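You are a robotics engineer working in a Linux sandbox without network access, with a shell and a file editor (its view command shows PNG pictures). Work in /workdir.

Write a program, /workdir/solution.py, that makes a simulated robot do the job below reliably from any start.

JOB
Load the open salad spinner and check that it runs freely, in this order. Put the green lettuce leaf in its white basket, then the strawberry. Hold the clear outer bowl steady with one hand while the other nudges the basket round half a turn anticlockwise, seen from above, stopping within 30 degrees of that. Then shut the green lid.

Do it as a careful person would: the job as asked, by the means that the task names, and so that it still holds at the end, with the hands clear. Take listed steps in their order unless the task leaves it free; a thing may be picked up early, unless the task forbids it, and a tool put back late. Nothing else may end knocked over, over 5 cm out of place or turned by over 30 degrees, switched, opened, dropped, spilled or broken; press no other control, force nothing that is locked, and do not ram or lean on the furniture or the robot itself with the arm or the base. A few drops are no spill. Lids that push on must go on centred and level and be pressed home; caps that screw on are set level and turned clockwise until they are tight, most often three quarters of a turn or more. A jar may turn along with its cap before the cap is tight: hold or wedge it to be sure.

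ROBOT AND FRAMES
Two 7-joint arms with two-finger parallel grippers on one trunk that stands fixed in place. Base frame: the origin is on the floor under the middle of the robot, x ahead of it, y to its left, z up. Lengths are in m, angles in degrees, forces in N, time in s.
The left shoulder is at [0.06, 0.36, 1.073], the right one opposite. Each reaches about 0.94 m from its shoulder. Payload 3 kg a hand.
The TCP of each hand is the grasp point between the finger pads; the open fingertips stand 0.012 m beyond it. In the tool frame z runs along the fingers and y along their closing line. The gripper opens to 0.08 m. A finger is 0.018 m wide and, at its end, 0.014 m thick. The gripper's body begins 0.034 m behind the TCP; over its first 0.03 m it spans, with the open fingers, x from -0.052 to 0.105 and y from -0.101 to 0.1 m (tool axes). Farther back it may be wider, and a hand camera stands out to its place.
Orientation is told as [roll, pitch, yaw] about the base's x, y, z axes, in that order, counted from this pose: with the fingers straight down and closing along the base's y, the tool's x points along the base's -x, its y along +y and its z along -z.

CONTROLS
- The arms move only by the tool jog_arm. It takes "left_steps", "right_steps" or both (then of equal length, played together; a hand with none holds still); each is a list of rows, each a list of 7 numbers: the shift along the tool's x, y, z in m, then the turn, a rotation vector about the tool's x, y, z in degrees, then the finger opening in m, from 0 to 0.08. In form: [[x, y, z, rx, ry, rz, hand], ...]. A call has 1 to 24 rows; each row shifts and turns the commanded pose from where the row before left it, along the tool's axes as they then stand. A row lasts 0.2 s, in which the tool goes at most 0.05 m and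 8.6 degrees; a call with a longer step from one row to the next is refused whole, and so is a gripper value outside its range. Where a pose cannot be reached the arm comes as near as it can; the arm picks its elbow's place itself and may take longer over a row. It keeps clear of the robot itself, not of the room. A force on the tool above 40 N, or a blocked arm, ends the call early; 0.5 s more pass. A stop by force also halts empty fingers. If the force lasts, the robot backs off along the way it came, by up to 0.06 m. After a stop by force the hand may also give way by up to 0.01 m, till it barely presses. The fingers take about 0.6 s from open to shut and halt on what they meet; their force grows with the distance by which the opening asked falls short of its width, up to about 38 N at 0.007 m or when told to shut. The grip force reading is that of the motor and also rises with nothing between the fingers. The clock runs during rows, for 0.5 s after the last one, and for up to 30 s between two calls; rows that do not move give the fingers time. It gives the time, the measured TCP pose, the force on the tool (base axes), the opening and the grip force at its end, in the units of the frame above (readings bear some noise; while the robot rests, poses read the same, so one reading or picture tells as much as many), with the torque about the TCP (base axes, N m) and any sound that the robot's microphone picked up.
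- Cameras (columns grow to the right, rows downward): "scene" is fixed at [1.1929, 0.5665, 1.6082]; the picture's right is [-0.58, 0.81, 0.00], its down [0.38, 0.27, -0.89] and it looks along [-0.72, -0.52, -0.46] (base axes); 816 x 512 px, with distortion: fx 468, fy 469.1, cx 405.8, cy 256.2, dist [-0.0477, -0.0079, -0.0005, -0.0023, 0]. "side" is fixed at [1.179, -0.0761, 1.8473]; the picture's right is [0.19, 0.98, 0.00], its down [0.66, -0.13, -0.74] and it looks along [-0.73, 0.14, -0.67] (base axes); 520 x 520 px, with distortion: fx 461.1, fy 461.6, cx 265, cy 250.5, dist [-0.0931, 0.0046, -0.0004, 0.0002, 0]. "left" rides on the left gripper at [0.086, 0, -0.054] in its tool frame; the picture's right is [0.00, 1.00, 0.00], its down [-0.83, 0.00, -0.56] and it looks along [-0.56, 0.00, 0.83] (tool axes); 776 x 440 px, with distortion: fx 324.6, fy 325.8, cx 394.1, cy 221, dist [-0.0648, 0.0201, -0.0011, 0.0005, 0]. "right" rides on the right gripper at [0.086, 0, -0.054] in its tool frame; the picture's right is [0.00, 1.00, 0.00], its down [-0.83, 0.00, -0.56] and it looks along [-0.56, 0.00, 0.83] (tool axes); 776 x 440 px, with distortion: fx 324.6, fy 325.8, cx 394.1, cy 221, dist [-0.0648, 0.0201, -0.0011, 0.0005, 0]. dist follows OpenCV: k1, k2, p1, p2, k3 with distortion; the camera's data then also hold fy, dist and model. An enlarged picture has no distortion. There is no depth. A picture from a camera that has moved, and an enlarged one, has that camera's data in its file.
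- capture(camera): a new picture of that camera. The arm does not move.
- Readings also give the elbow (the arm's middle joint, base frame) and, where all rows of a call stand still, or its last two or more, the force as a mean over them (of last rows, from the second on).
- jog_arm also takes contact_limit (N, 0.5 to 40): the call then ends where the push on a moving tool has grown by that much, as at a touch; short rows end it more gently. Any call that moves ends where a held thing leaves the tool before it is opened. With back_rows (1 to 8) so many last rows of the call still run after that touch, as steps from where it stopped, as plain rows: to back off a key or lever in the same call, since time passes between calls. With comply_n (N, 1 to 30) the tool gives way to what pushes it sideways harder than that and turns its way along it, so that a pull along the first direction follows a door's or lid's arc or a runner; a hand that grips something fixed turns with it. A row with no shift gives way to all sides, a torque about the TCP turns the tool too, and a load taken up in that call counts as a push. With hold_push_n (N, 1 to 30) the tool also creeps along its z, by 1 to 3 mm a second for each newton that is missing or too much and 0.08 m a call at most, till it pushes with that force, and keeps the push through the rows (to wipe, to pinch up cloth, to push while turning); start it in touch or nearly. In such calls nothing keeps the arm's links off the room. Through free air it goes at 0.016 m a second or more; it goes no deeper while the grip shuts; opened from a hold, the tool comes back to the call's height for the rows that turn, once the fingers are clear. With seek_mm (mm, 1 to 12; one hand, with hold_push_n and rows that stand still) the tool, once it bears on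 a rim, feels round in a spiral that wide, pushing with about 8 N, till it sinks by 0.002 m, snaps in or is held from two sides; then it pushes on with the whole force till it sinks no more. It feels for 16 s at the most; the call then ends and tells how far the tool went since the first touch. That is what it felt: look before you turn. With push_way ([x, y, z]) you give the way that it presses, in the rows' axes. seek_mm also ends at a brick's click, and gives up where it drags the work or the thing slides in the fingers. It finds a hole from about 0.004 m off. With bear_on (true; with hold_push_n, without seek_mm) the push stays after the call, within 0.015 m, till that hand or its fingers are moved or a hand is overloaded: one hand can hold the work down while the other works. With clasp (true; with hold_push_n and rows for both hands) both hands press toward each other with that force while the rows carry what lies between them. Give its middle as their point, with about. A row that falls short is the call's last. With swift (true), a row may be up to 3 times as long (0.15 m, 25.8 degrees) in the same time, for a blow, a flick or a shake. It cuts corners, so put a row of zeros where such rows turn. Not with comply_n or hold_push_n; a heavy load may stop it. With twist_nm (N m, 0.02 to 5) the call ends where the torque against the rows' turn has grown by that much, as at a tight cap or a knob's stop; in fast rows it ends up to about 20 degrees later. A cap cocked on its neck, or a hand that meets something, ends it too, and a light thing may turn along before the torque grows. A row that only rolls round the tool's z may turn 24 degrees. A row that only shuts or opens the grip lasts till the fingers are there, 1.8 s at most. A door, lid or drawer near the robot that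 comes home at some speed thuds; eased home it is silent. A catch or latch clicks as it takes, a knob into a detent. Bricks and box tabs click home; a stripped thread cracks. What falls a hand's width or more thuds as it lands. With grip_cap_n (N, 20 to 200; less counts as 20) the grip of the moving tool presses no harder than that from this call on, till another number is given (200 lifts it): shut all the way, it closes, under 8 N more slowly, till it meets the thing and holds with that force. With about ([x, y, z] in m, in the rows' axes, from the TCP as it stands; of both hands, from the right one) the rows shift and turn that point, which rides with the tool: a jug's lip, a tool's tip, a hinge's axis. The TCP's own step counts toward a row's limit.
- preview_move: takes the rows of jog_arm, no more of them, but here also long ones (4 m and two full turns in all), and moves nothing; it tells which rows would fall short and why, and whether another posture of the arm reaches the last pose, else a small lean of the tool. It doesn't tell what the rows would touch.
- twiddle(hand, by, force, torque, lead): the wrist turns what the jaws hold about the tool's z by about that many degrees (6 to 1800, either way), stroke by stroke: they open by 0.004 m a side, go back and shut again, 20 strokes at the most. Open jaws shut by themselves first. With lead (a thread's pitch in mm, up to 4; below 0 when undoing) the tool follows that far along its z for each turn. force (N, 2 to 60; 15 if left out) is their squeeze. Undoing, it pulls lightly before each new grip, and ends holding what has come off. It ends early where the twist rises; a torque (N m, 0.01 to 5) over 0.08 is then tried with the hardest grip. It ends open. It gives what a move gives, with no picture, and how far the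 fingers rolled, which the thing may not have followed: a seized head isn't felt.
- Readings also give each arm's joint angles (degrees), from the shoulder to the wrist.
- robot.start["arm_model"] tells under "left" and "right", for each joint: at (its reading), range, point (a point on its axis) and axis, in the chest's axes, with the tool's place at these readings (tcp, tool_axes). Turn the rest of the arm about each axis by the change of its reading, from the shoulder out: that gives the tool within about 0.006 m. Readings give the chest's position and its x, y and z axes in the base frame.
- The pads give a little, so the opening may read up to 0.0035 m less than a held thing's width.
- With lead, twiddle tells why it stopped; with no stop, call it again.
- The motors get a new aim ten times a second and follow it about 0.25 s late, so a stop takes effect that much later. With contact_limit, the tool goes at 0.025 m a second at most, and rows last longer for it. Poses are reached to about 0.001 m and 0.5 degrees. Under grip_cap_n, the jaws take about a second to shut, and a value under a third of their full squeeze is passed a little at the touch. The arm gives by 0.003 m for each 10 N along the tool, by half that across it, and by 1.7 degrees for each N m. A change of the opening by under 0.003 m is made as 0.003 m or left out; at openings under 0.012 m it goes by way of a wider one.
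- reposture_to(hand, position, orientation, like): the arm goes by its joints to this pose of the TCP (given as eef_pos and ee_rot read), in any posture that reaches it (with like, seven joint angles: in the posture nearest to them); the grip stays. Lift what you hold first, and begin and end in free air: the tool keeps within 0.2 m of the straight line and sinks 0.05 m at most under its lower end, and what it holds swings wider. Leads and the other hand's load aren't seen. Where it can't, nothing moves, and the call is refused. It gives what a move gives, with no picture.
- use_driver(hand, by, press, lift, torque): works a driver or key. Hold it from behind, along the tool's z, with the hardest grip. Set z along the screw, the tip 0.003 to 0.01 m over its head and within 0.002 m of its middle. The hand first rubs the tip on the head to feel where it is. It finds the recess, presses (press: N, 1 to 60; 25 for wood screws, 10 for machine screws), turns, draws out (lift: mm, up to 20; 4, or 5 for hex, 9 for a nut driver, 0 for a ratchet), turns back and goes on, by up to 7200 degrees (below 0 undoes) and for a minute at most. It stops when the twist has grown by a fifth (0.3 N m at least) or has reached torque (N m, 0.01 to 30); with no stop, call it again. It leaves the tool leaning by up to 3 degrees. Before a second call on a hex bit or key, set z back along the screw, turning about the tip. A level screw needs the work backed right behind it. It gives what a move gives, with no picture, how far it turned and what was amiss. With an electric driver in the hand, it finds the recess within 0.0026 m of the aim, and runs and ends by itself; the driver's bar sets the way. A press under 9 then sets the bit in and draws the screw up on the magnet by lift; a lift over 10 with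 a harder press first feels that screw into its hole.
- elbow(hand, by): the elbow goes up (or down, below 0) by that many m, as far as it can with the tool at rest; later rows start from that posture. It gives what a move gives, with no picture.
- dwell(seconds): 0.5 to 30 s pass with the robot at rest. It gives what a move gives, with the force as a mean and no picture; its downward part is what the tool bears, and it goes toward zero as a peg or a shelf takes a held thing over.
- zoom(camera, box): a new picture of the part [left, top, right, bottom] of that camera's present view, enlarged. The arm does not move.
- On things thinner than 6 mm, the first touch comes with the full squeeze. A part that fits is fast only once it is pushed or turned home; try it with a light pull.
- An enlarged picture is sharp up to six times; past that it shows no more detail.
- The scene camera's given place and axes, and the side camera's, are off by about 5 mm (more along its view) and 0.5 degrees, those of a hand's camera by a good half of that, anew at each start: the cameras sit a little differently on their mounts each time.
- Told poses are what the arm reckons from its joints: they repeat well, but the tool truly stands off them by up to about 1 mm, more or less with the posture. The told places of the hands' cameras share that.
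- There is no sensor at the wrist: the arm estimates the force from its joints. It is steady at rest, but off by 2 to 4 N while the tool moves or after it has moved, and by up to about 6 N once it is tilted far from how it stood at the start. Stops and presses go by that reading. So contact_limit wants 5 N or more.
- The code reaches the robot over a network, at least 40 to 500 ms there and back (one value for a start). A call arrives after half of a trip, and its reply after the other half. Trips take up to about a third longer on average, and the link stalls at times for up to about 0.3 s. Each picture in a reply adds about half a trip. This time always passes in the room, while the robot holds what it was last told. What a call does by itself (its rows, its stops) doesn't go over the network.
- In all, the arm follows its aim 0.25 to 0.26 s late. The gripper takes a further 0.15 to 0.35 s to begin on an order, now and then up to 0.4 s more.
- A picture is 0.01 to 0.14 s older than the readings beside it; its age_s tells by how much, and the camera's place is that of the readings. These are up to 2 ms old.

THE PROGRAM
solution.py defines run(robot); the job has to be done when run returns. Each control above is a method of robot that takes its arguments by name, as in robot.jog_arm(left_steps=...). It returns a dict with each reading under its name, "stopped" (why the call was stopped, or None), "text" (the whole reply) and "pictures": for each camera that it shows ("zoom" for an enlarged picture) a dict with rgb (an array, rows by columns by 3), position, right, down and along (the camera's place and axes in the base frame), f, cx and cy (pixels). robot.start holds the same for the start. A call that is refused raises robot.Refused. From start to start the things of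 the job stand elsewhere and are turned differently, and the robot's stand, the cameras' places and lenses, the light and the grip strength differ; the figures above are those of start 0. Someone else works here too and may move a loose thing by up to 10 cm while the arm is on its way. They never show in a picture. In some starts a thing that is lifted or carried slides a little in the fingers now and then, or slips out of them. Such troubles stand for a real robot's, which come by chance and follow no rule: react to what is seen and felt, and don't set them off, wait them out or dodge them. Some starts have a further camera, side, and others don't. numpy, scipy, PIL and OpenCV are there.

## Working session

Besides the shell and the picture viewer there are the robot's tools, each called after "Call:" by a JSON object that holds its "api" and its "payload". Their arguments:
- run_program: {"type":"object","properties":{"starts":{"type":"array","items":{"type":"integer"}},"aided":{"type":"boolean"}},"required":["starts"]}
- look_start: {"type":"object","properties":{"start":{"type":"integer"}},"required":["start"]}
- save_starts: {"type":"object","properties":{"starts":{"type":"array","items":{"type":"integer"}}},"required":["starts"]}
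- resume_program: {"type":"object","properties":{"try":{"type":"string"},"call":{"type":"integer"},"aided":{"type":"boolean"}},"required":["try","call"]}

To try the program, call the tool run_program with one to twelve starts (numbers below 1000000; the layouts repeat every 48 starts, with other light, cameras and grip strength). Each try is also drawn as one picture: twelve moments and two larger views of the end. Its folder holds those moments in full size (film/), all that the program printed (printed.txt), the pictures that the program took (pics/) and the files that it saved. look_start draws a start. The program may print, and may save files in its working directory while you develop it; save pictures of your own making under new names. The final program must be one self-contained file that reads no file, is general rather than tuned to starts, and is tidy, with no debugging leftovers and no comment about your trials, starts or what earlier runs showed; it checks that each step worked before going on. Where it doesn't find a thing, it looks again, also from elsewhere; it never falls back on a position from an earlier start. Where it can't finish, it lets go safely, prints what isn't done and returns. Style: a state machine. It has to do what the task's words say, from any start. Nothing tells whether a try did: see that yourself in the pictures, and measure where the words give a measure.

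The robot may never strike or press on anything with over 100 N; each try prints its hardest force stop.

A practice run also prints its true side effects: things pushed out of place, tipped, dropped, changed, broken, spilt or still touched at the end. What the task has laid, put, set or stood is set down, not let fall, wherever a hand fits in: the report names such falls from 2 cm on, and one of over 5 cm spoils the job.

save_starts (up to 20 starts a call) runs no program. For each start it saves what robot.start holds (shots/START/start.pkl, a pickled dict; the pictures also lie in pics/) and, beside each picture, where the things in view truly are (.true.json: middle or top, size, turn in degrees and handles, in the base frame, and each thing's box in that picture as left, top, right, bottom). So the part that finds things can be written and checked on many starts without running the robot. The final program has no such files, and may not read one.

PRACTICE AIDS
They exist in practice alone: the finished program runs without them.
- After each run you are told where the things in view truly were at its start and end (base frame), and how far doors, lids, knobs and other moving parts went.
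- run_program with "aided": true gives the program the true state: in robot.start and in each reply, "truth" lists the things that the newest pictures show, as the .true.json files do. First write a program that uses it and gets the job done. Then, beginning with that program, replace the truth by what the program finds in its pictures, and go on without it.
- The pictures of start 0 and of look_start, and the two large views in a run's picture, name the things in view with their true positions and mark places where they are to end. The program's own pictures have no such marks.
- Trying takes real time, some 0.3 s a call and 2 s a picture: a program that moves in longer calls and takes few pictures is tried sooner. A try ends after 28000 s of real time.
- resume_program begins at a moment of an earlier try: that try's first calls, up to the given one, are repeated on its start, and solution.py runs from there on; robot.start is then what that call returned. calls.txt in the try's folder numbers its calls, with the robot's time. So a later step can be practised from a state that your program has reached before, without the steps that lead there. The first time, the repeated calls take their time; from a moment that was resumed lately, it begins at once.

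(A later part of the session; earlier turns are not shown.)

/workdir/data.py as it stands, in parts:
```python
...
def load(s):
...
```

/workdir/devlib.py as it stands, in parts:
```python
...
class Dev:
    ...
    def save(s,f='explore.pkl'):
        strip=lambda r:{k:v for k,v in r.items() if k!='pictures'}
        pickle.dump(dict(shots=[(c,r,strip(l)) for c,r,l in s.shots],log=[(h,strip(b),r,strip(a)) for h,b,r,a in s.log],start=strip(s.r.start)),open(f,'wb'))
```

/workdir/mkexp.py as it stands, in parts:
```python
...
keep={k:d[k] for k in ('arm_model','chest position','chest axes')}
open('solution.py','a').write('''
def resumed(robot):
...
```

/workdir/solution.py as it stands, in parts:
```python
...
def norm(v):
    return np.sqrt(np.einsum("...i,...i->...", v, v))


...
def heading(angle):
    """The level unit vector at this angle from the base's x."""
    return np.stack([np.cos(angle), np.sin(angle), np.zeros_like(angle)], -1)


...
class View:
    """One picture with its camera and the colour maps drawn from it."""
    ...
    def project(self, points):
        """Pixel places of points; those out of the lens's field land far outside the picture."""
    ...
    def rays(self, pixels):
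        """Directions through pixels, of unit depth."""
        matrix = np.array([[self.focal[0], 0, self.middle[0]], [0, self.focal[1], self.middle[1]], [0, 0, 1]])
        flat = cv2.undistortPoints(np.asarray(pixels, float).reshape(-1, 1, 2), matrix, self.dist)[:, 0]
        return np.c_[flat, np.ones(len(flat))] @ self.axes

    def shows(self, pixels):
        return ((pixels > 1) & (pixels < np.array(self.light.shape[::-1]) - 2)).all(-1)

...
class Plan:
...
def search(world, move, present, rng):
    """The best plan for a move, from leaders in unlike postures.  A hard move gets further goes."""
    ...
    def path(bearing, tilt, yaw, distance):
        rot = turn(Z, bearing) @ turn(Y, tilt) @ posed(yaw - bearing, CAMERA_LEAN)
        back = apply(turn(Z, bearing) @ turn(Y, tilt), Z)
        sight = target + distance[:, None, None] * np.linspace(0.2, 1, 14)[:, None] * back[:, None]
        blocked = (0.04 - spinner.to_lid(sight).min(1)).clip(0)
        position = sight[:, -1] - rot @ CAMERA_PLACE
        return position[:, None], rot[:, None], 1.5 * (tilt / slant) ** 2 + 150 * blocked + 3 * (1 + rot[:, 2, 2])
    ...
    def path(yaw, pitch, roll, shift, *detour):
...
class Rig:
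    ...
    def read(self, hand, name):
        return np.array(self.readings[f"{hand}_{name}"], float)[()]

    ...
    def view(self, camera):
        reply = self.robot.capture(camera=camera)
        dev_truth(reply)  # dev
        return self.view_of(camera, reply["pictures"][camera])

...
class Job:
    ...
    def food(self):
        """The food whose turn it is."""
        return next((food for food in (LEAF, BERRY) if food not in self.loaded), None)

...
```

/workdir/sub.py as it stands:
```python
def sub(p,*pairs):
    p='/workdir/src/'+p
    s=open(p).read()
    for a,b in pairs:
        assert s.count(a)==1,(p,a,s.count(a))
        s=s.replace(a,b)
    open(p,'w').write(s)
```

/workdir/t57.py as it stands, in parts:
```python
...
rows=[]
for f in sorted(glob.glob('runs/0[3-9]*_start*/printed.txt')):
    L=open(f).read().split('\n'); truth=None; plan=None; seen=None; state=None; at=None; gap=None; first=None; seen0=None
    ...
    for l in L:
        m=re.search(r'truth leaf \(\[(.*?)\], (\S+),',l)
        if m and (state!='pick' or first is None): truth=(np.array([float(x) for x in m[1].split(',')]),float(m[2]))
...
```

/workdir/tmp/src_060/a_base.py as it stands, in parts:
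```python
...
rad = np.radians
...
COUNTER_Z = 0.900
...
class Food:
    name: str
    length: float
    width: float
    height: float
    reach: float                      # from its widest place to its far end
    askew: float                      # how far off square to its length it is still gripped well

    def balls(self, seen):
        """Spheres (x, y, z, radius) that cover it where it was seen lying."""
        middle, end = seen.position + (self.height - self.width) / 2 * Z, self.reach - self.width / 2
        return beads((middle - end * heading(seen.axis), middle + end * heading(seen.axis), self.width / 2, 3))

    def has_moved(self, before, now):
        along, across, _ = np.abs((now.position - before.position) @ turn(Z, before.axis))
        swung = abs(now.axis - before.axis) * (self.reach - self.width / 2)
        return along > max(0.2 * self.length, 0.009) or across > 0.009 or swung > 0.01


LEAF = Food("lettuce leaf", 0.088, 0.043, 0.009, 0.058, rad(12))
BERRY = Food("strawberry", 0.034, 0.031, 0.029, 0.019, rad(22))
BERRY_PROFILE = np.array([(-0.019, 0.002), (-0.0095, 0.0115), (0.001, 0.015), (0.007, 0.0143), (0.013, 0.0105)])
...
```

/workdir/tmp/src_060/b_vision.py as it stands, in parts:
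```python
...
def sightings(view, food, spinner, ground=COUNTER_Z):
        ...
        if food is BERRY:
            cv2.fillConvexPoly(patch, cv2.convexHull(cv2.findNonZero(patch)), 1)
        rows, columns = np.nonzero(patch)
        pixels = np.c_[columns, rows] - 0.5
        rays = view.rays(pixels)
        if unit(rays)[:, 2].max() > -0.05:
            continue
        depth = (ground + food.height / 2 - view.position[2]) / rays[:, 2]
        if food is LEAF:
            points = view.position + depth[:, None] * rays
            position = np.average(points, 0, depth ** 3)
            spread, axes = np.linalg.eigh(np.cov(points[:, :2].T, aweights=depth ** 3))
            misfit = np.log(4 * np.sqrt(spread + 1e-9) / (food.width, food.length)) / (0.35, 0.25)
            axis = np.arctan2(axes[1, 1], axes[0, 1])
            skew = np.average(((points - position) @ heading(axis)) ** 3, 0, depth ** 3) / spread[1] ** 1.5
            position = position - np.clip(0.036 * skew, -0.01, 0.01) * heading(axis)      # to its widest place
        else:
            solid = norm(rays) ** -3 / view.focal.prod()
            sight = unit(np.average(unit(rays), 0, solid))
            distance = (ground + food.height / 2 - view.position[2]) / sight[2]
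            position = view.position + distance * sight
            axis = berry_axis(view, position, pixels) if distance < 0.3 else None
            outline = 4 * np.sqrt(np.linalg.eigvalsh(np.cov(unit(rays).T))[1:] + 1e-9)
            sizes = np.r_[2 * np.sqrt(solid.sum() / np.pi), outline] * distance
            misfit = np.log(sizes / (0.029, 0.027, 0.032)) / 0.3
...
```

```bash
cd /workdir && cat > t58.py <<'E'
import re,glob,json,numpy as np,cv2,sys
from PIL import Image
import importlib.util
sp=importlib.util.spec_from_file_location('S','solution.py'); S=importlib.util.module_from_spec(sp); sp.loader.exec_module(S)
rows=[]; tiles=[]
for d in sorted(glob.glob('runs/0[4-9]*_start*')):
    try: t=open(d+'/printed.txt').read()
    except: continue
    m=re.search(r'truth leaf \(\[(.*?)\], (\S+),',t)
    if not m or t.index('truth leaf')>50: continue
    c=np.array([float(x) for x in m[1].split(',')]); yaw=float(m[2]); b=S.heading(np.radians(yaw+90)); a=np.cross(S.Z,b)
    for j in [j for j in sorted(glob.glob(d+'/pics/*.json')) if not j.split('/')[-1].startswith('000') and ('left' in j or 'right' in j) and 'true' not in j][:2]:
        p=json.load(open(j)); p['rgb']=np.array(Image.open(j[:-4]+'png').convert('RGB')); v=S.View(p)
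        if np.linalg.norm(v.position-c)>0.3: continue
        mask=cv2.morphologyEx(v.leafy.astype(np.uint8),cv2.MORPH_CLOSE,np.ones((3,3)))
        n,lab=cv2.connectedComponents(mask); px=v.project(c).astype(int)
        if not v.shows(px) or lab[px[1],px[0]]==0: continue
        r,cc=np.nonzero(lab==lab[px[1],px[0]]); rays=v.rays(np.c_[cc,r]-0.5)
        dep=(0.9045-v.position[2])/rays[:,2]; P=v.position+dep[:,None]*rays-c; w=dep**3
        u=P@b; s=P@a; mu=np.average(u,0,w); sk=np.average((u-mu)**3,0,w)/np.average((u-mu)**2,0,w)**1.5
        if u.max()-u.min()>0.12: continue
        cam=v.position-c
        rows.append((d[5:],cam@b/cam[2],mu*1e3,-36*sk,u.min()*1e3,u.max()*1e3,(s.max()-s.min())*1e3))
        g=np.stack(np.meshgrid(np.arange(-60,60,.5),np.arange(-35,35,.5)),-1)/1000
        pts=c*(1,1,0)+0.9045*S.Z+g[...,:1]*b+g[...,1:]*a; q=v.project(pts).astype(np.float32)
        im=cv2.remap(p['rgb'],q[...,0],q[...,1],1); im[:,120]=(255,0,0); cv2.putText(im,'%s %.2f'%(d[5:],cam@b/cam[2]),(2,12),0,.4,(255,255,0)); tiles.append((cam@b/cam[2],im))
for r in sorted(rows,key=lambda r:r[1])[::3]: print('%-14s cam %5.2f centroid %5.1f skew %5.1f ends %5.1f %5.1f width %.1f'%r)
tiles=[t[1] for t in sorted(tiles,key=lambda t:t[0])]; tiles=[tiles[int(i)] for i in np.linspace(0,len(tiles)-1,24)]
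Image.fromarray(np.vstack([np.hstack(tiles[i:i+6]) for i in range(0,24,6)])).save('tmp/leaves.png')
E
python t58.py
```

```text
042_start20    cam -1.44 centroid   5.2 skew   2.9 ends -44.5  44.3 width 52.2
060_start789   cam -1.35 centroid  11.6 skew  11.5 ends -47.0  52.2 width 60.0
062_start837   cam -1.33 centroid   9.8 skew  12.3 ends -46.6  49.9 width 56.8
062_start933   cam -1.32 centroid  14.8 skew  11.8 ends -44.9  56.1 width 61.2
054_start487   cam -1.28 centroid   8.8 skew  11.5 ends -46.3  47.2 width 56.9
043_start55    cam -1.23 centroid  12.6 skew  12.6 ends -46.2  52.0 width 59.4
058_start549   cam -0.90 centroid   8.2 skew  10.6 ends -44.4  46.3 width 54.6
060_start645   cam -0.89 centroid   3.8 skew  10.8 ends -49.7  42.6 width 55.4
042_start20    cam -0.88 centroid   7.2 skew  10.5 ends -44.2  44.7 width 54.3
062_start885   cam -0.87 centroid   9.5 skew  10.7 ends -43.6  48.1 width 54.6
060_start741   cam -0.87 centroid   8.6 skew  10.5 ends -45.0  47.4 width 54.8
054_start487   cam -0.81 centroid   6.5 skew  10.2 ends -45.9  45.1 width 53.5
047_start114   cam -0.80 centroid   5.7 skew   9.7 ends -47.9  45.7 width 56.3
043_start53    cam -0.73 centroid   8.1 skew   9.8 ends -45.1  48.1 width 56.9
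042_start23    cam -0.64 centroid  -0.4 skew   8.9 ends -52.0  39.6 width 56.7
062_start653   cam -0.56 centroid   1.9 skew   9.4 ends -48.5  40.3 width 53.6
058_start534   cam -0.43 centroid   3.7 skew   8.6 ends -46.5  43.6 width 55.0
058_start534   cam -0.05 centroid   4.0 skew   8.0 ends -45.2  43.7 width 54.2
050_start30    cam  0.17 centroid   4.3 skew   6.6 ends -46.7  47.6 width 58.5
058_start552   cam  0.19 centroid   2.4 skew   6.0 ends -47.5  45.6 width 56.3
051_start30    cam  0.21 centroid   3.3 skew   6.4 ends -47.7  47.1 width 58.0
058_start552   cam  0.42 centroid   1.1 skew   5.7 ends -48.4  45.2 width 56.4
047_start113   cam  0.45 centroid   3.9 skew   4.8 ends -42.4  46.4 width 54.0
042_start16    cam  0.50 centroid   3.3 skew   5.0 ends -44.4  46.8 width 55.0
054_start493   cam  0.52 centroid   2.9 skew   4.7 ends -44.2  45.8 width 54.4
040_start14    cam  0.75 centroid   3.0 skew   3.7 ends -42.5  46.0 width 54.4
047_start113   cam  0.83 centroid   4.5 skew   4.2 ends -40.6  46.8 width 53.8
040_start10    cam  0.86 centroid   4.0 skew   3.8 ends -43.3  48.6 width 55.7
042_start16    cam  0.90 centroid   2.2 skew   3.9 ends -45.2  46.7 width 55.8
047_start96    cam  0.97 centroid   1.3 skew   2.9 ends -43.9  46.1 width 53.9
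040_start14    cam  1.15 centroid   2.5 skew   2.3 ends -42.1  47.0 width 54.8
047_start96    cam  1.54 centroid   1.8 skew   1.0 ends -41.7  46.4 width 54.5
047_start100   cam  1.71 centroid  -8.2 skew  -0.2 ends -54.7  43.5 width 62.2
047_start109   cam  2.18 centroid   0.0 skew  -3.0 ends -42.3  49.9 width 58.2
058_start493   cam  2.27 centroid  -0.6 skew  -2.6 ends -43.7  49.0 width 57.8
062_start637   cam  3.15 centroid  -6.1 skew  -5.2 ends -47.7  46.3 width 58.0
```

View /workdir/tmp/leaves.png

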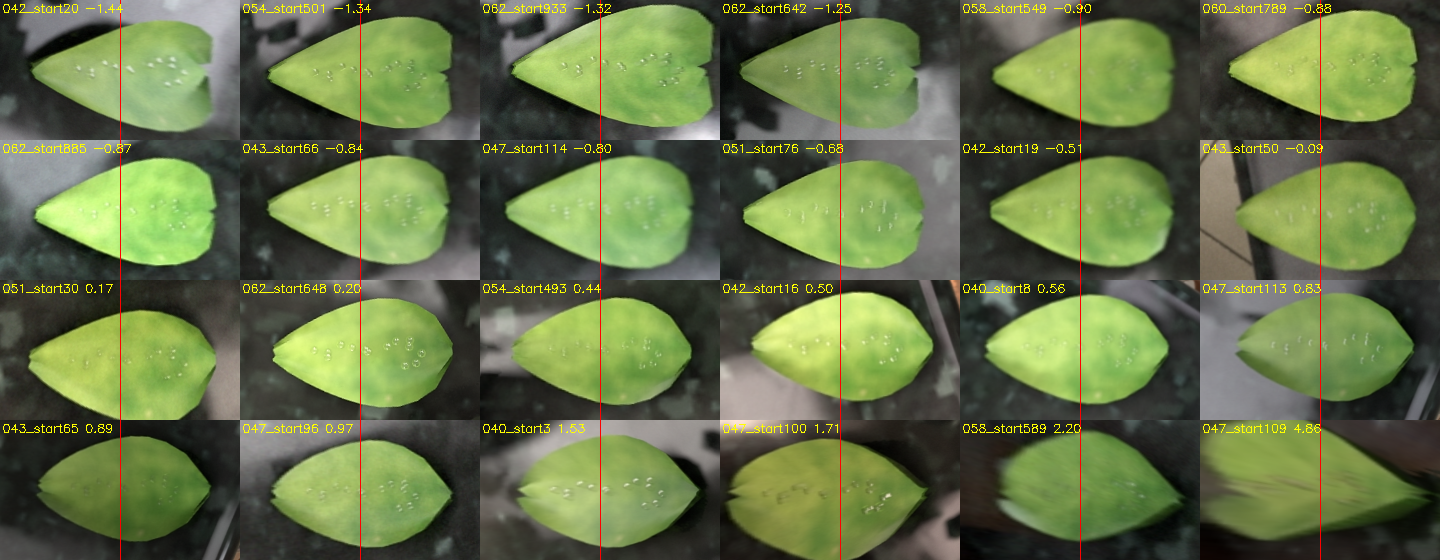

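```bash
cd /workdir && cat > t59.py <<'E'
import re,glob,json,numpy as np,cv2,sys,pickle,os
from PIL import Image
import importlib.util
sp=importlib.util.spec_from_file_location('S','solution.py'); S=importlib.util.module_from_spec(sp); sp.loader.exec_module(S)
if not os.path.exists('tmp/leafrays.pkl'):
  D=[]
  for d in sorted(glob.glob('runs/0[3-9]*_start*')):
    try: t=open(d+'/printed.txt').read()
    except: continue
    m=re.search(r'truth leaf \(\[(.*?)\], (\S+),',t)
    if not m or t.index('truth leaf')>50: continue
    first=t.split('STATE place')[0].split('STATE recover')[0]
    if first.count('truth leaf')>1: continue
    c=np.array([float(x) for x in m[1].split(',')]); yaw=float(m[2]); b=S.heading(np.radians(yaw+90))
    js=[j for j in sorted(glob.glob(d+'/pics/*.json')) if 'true' not in j]
    for j in [j for j in js if j.split('/')[-1].startswith('000')]+[j for j in js if not j.split('/')[-1].startswith('000') and ('left' in j or 'right' in j)][:2]:
        p=json.load(open(j)); p['rgb']=np.array(Image.open(j[:-4]+'png').convert('RGB')); v=S.View(p)
        mask=cv2.morphologyEx(v.leafy.astype(np.uint8),cv2.MORPH_CLOSE,np.ones((3,3)))
        n,lab=cv2.connectedComponents(mask); px=v.project(c).astype(int)
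        if not v.shows(px) or lab[px[1],px[0]]==0: continue
        r,cc=np.nonzero(lab==lab[px[1],px[0]]); rays=v.rays(np.c_[cc,r]-0.5)
        if not v.shows(np.c_[cc,r]).all(): continue
        dep=(0.9045-v.position[2])/rays[:,2]; P=v.position+dep[:,None]*rays-c
        if not 0.075<np.ptp(P@b)<0.12: continue
        D.append((d[5:],c,b,v.position,rays[::3]))
  pickle.dump(D,open('tmp/leafrays.pkl','wb'))
D=pickle.load(open('tmp/leafrays.pkl','rb')); print(len(D))
def est(pos,rays,h,k,cl):
    depth=(0.9+h-pos[2])/rays[:,2]; points=pos+depth[:,None]*rays; position=np.average(points,0,depth**3)
    spread,axes=np.linalg.eigh(np.cov(points[:,:2].T,aweights=depth**3)); axis=np.arctan2(axes[1,1],axes[0,1])
    skew=np.average(((points-position)@S.heading(axis))**3,0,depth**3)/spread[1]**1.5
    return position-np.clip(k*skew,-cl,cl)*S.heading(axis),4*np.sqrt(spread)
for h,k,cl in ((0.0045,.036,.01),(0.0045,.018,.01),(0.009,.018,.01),(0.009,.015,.01),(0.011,.018,.01),(0.009,0,.01),(0.012,.022,.01)):
    R=[]
    for n,c,b,pos,rays in D:
        p,sz=est(pos,rays,h,k,cl); cam=pos-c
        R.append((np.linalg.norm(cam),cam@b/cam[2],(p-c)@b*1e3,(p-c)@np.cross(S.Z,b)*1e3,*sz*1e3))
    R=np.array(R); out='h %.4f k %.3f: '%(h,k)
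    for lo,hi in ((-9,-1.1),(-1.1,-.4),(-.4,.4),(.4,1.2),(1.2,2),(2,9)):
        s=R[(R[:,0]<.3)&(R[:,1]>lo)&(R[:,1]<=hi)]; out+='%5.1f±%.1f '%(s[:,2].mean(),s[:,2].std())
    s=R[R[:,0]<.3]; f=R[R[:,0]>=.3]
    print(out,'| near lat rms %.1f size %.0f %.0f | far %.1f±%.1f lat %.1f size %.0f %.0f'%(np.sqrt((s[:,3]**2).mean()),*s[:,4:].mean(0),f[:,2].mean(),f[:,2].std(),np.sqrt((f[:,3]**2).mean()),*f[:,4:].mean(0)))
E
python t59.py
```

```text
331
h 0.0045 k 0.036:  18.0±4.2  16.0±2.8  11.1±2.6   6.4±2.2  -0.8±4.7  -6.2±6.9  | near lat rms 3.4 size 54 88 | far 9.0±7.7 lat 6.5 size 53 88
h 0.0045 k 0.018:  13.9±4.0  11.4±3.1   7.7±2.4   4.4±2.0  -1.1±4.2  -4.2±5.7  | near lat rms 3.4 size 54 88 | far 6.1±7.1 lat 6.5 size 53 88
h 0.0090 k 0.018:   7.5±3.8   7.7±2.8   7.9±2.0   7.6±1.7   6.7±3.3   8.2±2.1  | near lat rms 2.3 size 52 85 | far 5.8±7.1 lat 5.8 size 53 88
h 0.0090 k 0.015:   6.5±3.7   6.9±2.8   7.4±2.0   7.3±1.7   6.6±3.3   8.5±2.0  | near lat rms 2.3 size 52 85 | far 5.3±7.0 lat 5.8 size 53 88
h 0.0110 k 0.018:   4.6±3.7   6.1±2.8   8.1±1.9   9.0±1.7  10.1±3.0  13.7±1.8  | near lat rms 2.1 size 51 83 | far 5.6±7.5 lat 6.0 size 53 87
h 0.0090 k 0.000:   1.9±3.3   2.7±2.6   4.5±1.9   5.6±1.7   6.4±2.9  10.2±1.6  | near lat rms 2.3 size 52 85 | far 2.8±7.1 lat 5.8 size 53 88
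h 0.0120 k 0.022:   4.4±3.8   6.4±2.9   8.9±1.9  10.2±1.8  11.9±2.9  16.0±2.1  | near lat rms 2.1 size 50 82 | far 6.2±7.7 lat 6.3 size 53 87
```

```bash
cd /workdir && cp -r src tmp/src_062 && grep -n "sightings(\|ground\|\.reach\b" src/*.py | grep -v "arm.reach\|self.reach(" ; sed -n 286,314p src/b_vision.py
```

```text
src/a_base.py:46:        middle, end = seen.position + (self.height - self.width) / 2 * Z, self.reach - self.width / 2
src/a_base.py:51:        swung = abs(now.axis - before.axis) * (self.reach - self.width / 2)
src/b_vision.py:218:def sightings(view, food, spinner, ground=COUNTER_Z):
src/b_vision.py:219:    """Patches of the picture that have this food's colour, and about its size if they lie on the ground."""
src/b_vision.py:222:    bridge = 3 if food is LEAF else int(0.008 * view.focal[0] / (view.position[2] - ground)) | 3      # spans a sepal
src/b_vision.py:237:        depth = (ground + food.height / 2 - view.position[2]) / rays[:, 2]
src/b_vision.py:249:            distance = (ground + food.height / 2 - view.position[2]) / sight[2]
src/b_vision.py:264:    seen = [(s, view) for view in views for s in sightings(view, food, spinner)
src/d_moves.py:74:        lift = np.linspace(1, 0, 7)[:, None] ** 1.5 * (RIM_Z + 0.035 + food.reach - height)[:, None, None] * Z
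src/f_job.py:215:        seen = [s for s in sightings(self.rig.view(hand), food, self.spinner)
class Contents:
    """What a picture from above shows in the basket, mapped by radius and bearing."""
    RADII, BEARINGS = np.arange(0.001, 0.088, 0.002), rad(np.arange(360.0))
    SPOTS = RADII[:, None, None] * heading(BEARINGS)
    AREAS = RADII[:, None] * 0.002 * rad(1)

    def __init__(self, view, spinner):
        self.centre, self.maps = spinner.centre, {}
        for food, mask in ((LEAF, view.leafy & ~hidden_by_lid(view, spinner)), (BERRY, view.red)):
            pixels = view.project(spinner.centre + self.SPOTS + (FLOOR_Z + food.height / 2) * Z)
            share = view.sample(mask.astype(np.float32), pixels) * view.shows(pixels)
            self.maps[food] = share * self.AREAS / (np.pi / 4 * food.length * food.width)

    def holds(self, food):
        return self.maps[food].sum() > 0.25

    def length_of(self, food):
        """The two ends of the food's middle line."""
        spots, weights = self.SPOTS.reshape(-1, 3), self.maps[food].ravel()
        spread, axes = np.linalg.eigh(np.cov(spots.T, aweights=weights))
        return self.centre + np.average(spots, 0, weights) + np.outer((-1.5, 1.5), np.sqrt(spread[2]) * axes[:, 2])

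    def turned_since(self, before, expected):
        """The angle near the expected one by which the contents have gone round, anticlockwise."""
        match = 0.1 * np.cos(self.BEARINGS - expected)
        for food, worth in ((LEAF, 1.0), (BERRY, 0.5)):
            now, then = (np.fft.rfft(np.sqrt(contents.maps[food])) for contents in (self, before))
            match = match + worth * np.fft.irfft(now * then.conj()).sum(0)
        return expected + wrap(self.BEARINGS[np.argmax(match)] - expected)
```

```bash
cd /workdir && python - <<'E'
from sub import sub
sub('b_vision.py',
('def sightings(view, food, spinner, ground=COUNTER_Z):','def sightings(view, food, spinner):'),
('if they lie on the ground."""','if they lie on the counter."""'),
('(view.position[2] - ground)) | 3      # spans a sepal','(view.position[2] - COUNTER_Z)) | 3   # spans a sepal'),
('''        depth = (ground + food.height / 2 - view.position[2]) / rays[:, 2]
        if food is LEAF:
''','''        if food is LEAF:
            depth = (COUNTER_Z + LEAF_EDGE - view.position[2]) / rays[:, 2]
'''),
('position = np.average(points, 0, depth ** 3)\n','position = np.average(points, 0, depth ** 3) + (food.height / 2 - LEAF_EDGE) * Z\n'),
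('''            skew = np.average(((points - position) @ heading(axis)) ** 3, 0, depth ** 3) / spread[1] ** 1.5
            position = position - np.clip(0.036 * skew, -0.01, 0.01) * heading(axis)      # to its widest place
''',''),
('distance = (ground + food.height / 2','distance = (COUNTER_Z + food.height / 2'))
sub('a_base.py',
('# from its widest place to its far end','# from where it is gripped to its far end'),
('0.088, 0.043, 0.009, 0.058, rad(12))\n','0.088, 0.043, 0.009, 0.055, rad(12))\nLEAF_EDGE = 0.0075                    # how high its curled edges stand, which make its outline\n'))
E
python build.py && sed -n 218,258p src/b_vision.py && awk 'length>120' solution.py | head
```

```text
1598 lines
def sightings(view, food, spinner):
    """Patches of the picture that have this food's colour, and about its size if they lie on the counter."""
    hidden = hidden_by_lid(view, spinner)
    mask = (view.leafy & ~hidden if food is LEAF else view.red).astype(np.uint8)
    bridge = 3 if food is LEAF else int(0.008 * view.focal[0] / (view.position[2] - COUNTER_Z)) | 3   # spans a sepal
    mask = cv2.morphologyEx(mask, cv2.MORPH_CLOSE, np.ones((bridge, bridge)))
    mask = cv2.morphologyEx(mask, cv2.MORPH_OPEN, np.ones((2, 2)))
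    count, labels, stats, _ = cv2.connectedComponentsWithStats(mask)
    near_lid = cv2.dilate(hidden.astype(np.uint8), np.ones((3, 3))) > 0
    found = []
    for label in np.flatnonzero(stats[:, cv2.CC_STAT_AREA] >= 20)[1:]:
        patch = (labels == label).astype(np.uint8)
        if food is BERRY:
            cv2.fillConvexPoly(patch, cv2.convexHull(cv2.findNonZero(patch)), 1)
        rows, columns = np.nonzero(patch)
        pixels = np.c_[columns, rows] - 0.5
        rays = view.rays(pixels)
        if unit(rays)[:, 2].max() > -0.05:
            continue
        if food is LEAF:
            depth = (COUNTER_Z + LEAF_EDGE - view.position[2]) / rays[:, 2]
            points = view.position + depth[:, None] * rays
            position = np.average(points, 0, depth ** 3) + (food.height / 2 - LEAF_EDGE) * Z
            spread, axes = np.linalg.eigh(np.cov(points[:, :2].T, aweights=depth ** 3))
            misfit = np.log(4 * np.sqrt(spread + 1e-9) / (food.width, food.length)) / (0.35, 0.25)
            axis = np.arctan2(axes[1, 1], axes[0, 1])
        else:
            solid = norm(rays) ** -3 / view.focal.prod()
            sight = unit(np.average(unit(rays), 0, solid))
            distance = (COUNTER_Z + food.height / 2 - view.position[2]) / sight[2]
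            position = view.position + distance * sight
            axis = berry_axis(view, position, pixels) if distance < 0.3 else None
            outline = 4 * np.sqrt(np.linalg.eigvalsh(np.cov(unit(rays).T))[1:] + 1e-9)
            sizes = np.r_[2 * np.sqrt(solid.sum() / np.pi), outline] * distance
            misfit = np.log(sizes / (0.029, 0.027, 0.032)) / 0.3
        cut = near_lid[rows, columns].any() or not view.shows(pixels).all()
        weight = np.exp(-0.5 * (misfit ** 2).sum()) * (0.5 if cut else 1.0)
        if weight > 0.02 and position[0] > 0.1 and norm(position[:2]) < 1.25:
            found.append(Sighting(position, axis or 0.0, weight, axis is not None))
    return found

        print('    spinner', sp.centre[:2], '%.1f' % np.degrees(sp.facing), 'ERR', ((sp.centre - c)[:2] * 1000).round(1), '%.1f' % np.degrees(wrap(sp.facing - np.arctan2(h[1], h[0]))))
    print('    food', food.name, seen.position[:2], '%.0f w %.2f eyes %d' % (np.degrees(seen.axis), seen.weight, seen.eyes),
          *(['ERR', ((seen.position - t['centre'])[:2] * 1000).round(1), '%.0f' % (np.degrees(wrap(2 * (seen.axis - rad(t['yaw'] + 90)))) / 2)] if t else []))
    print('    contents', ['%.2f' % m.sum() for m in c.maps.values()], 'turned %.0f' % np.degrees(job.turned), 'true', _T.get('salad spinner basket', {}).get('now'))
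    print('      %6.1f %s %s at %s off %s F %s gap %.4f/%.4f %.1f N' % (r['time_s'], hand, control[:6], p, ((p - goal[0]) * 1000).round(1), rig.read(hand, 'wrist_force'),
    print('    plan', move.path.__qualname__.split('.')[0], plan.hand, 'cost %.2f fault %.4f' % (plan.cost, plan.fault), plan.numbers.round(3), np.degrees(plan.postures[0]).round())
```

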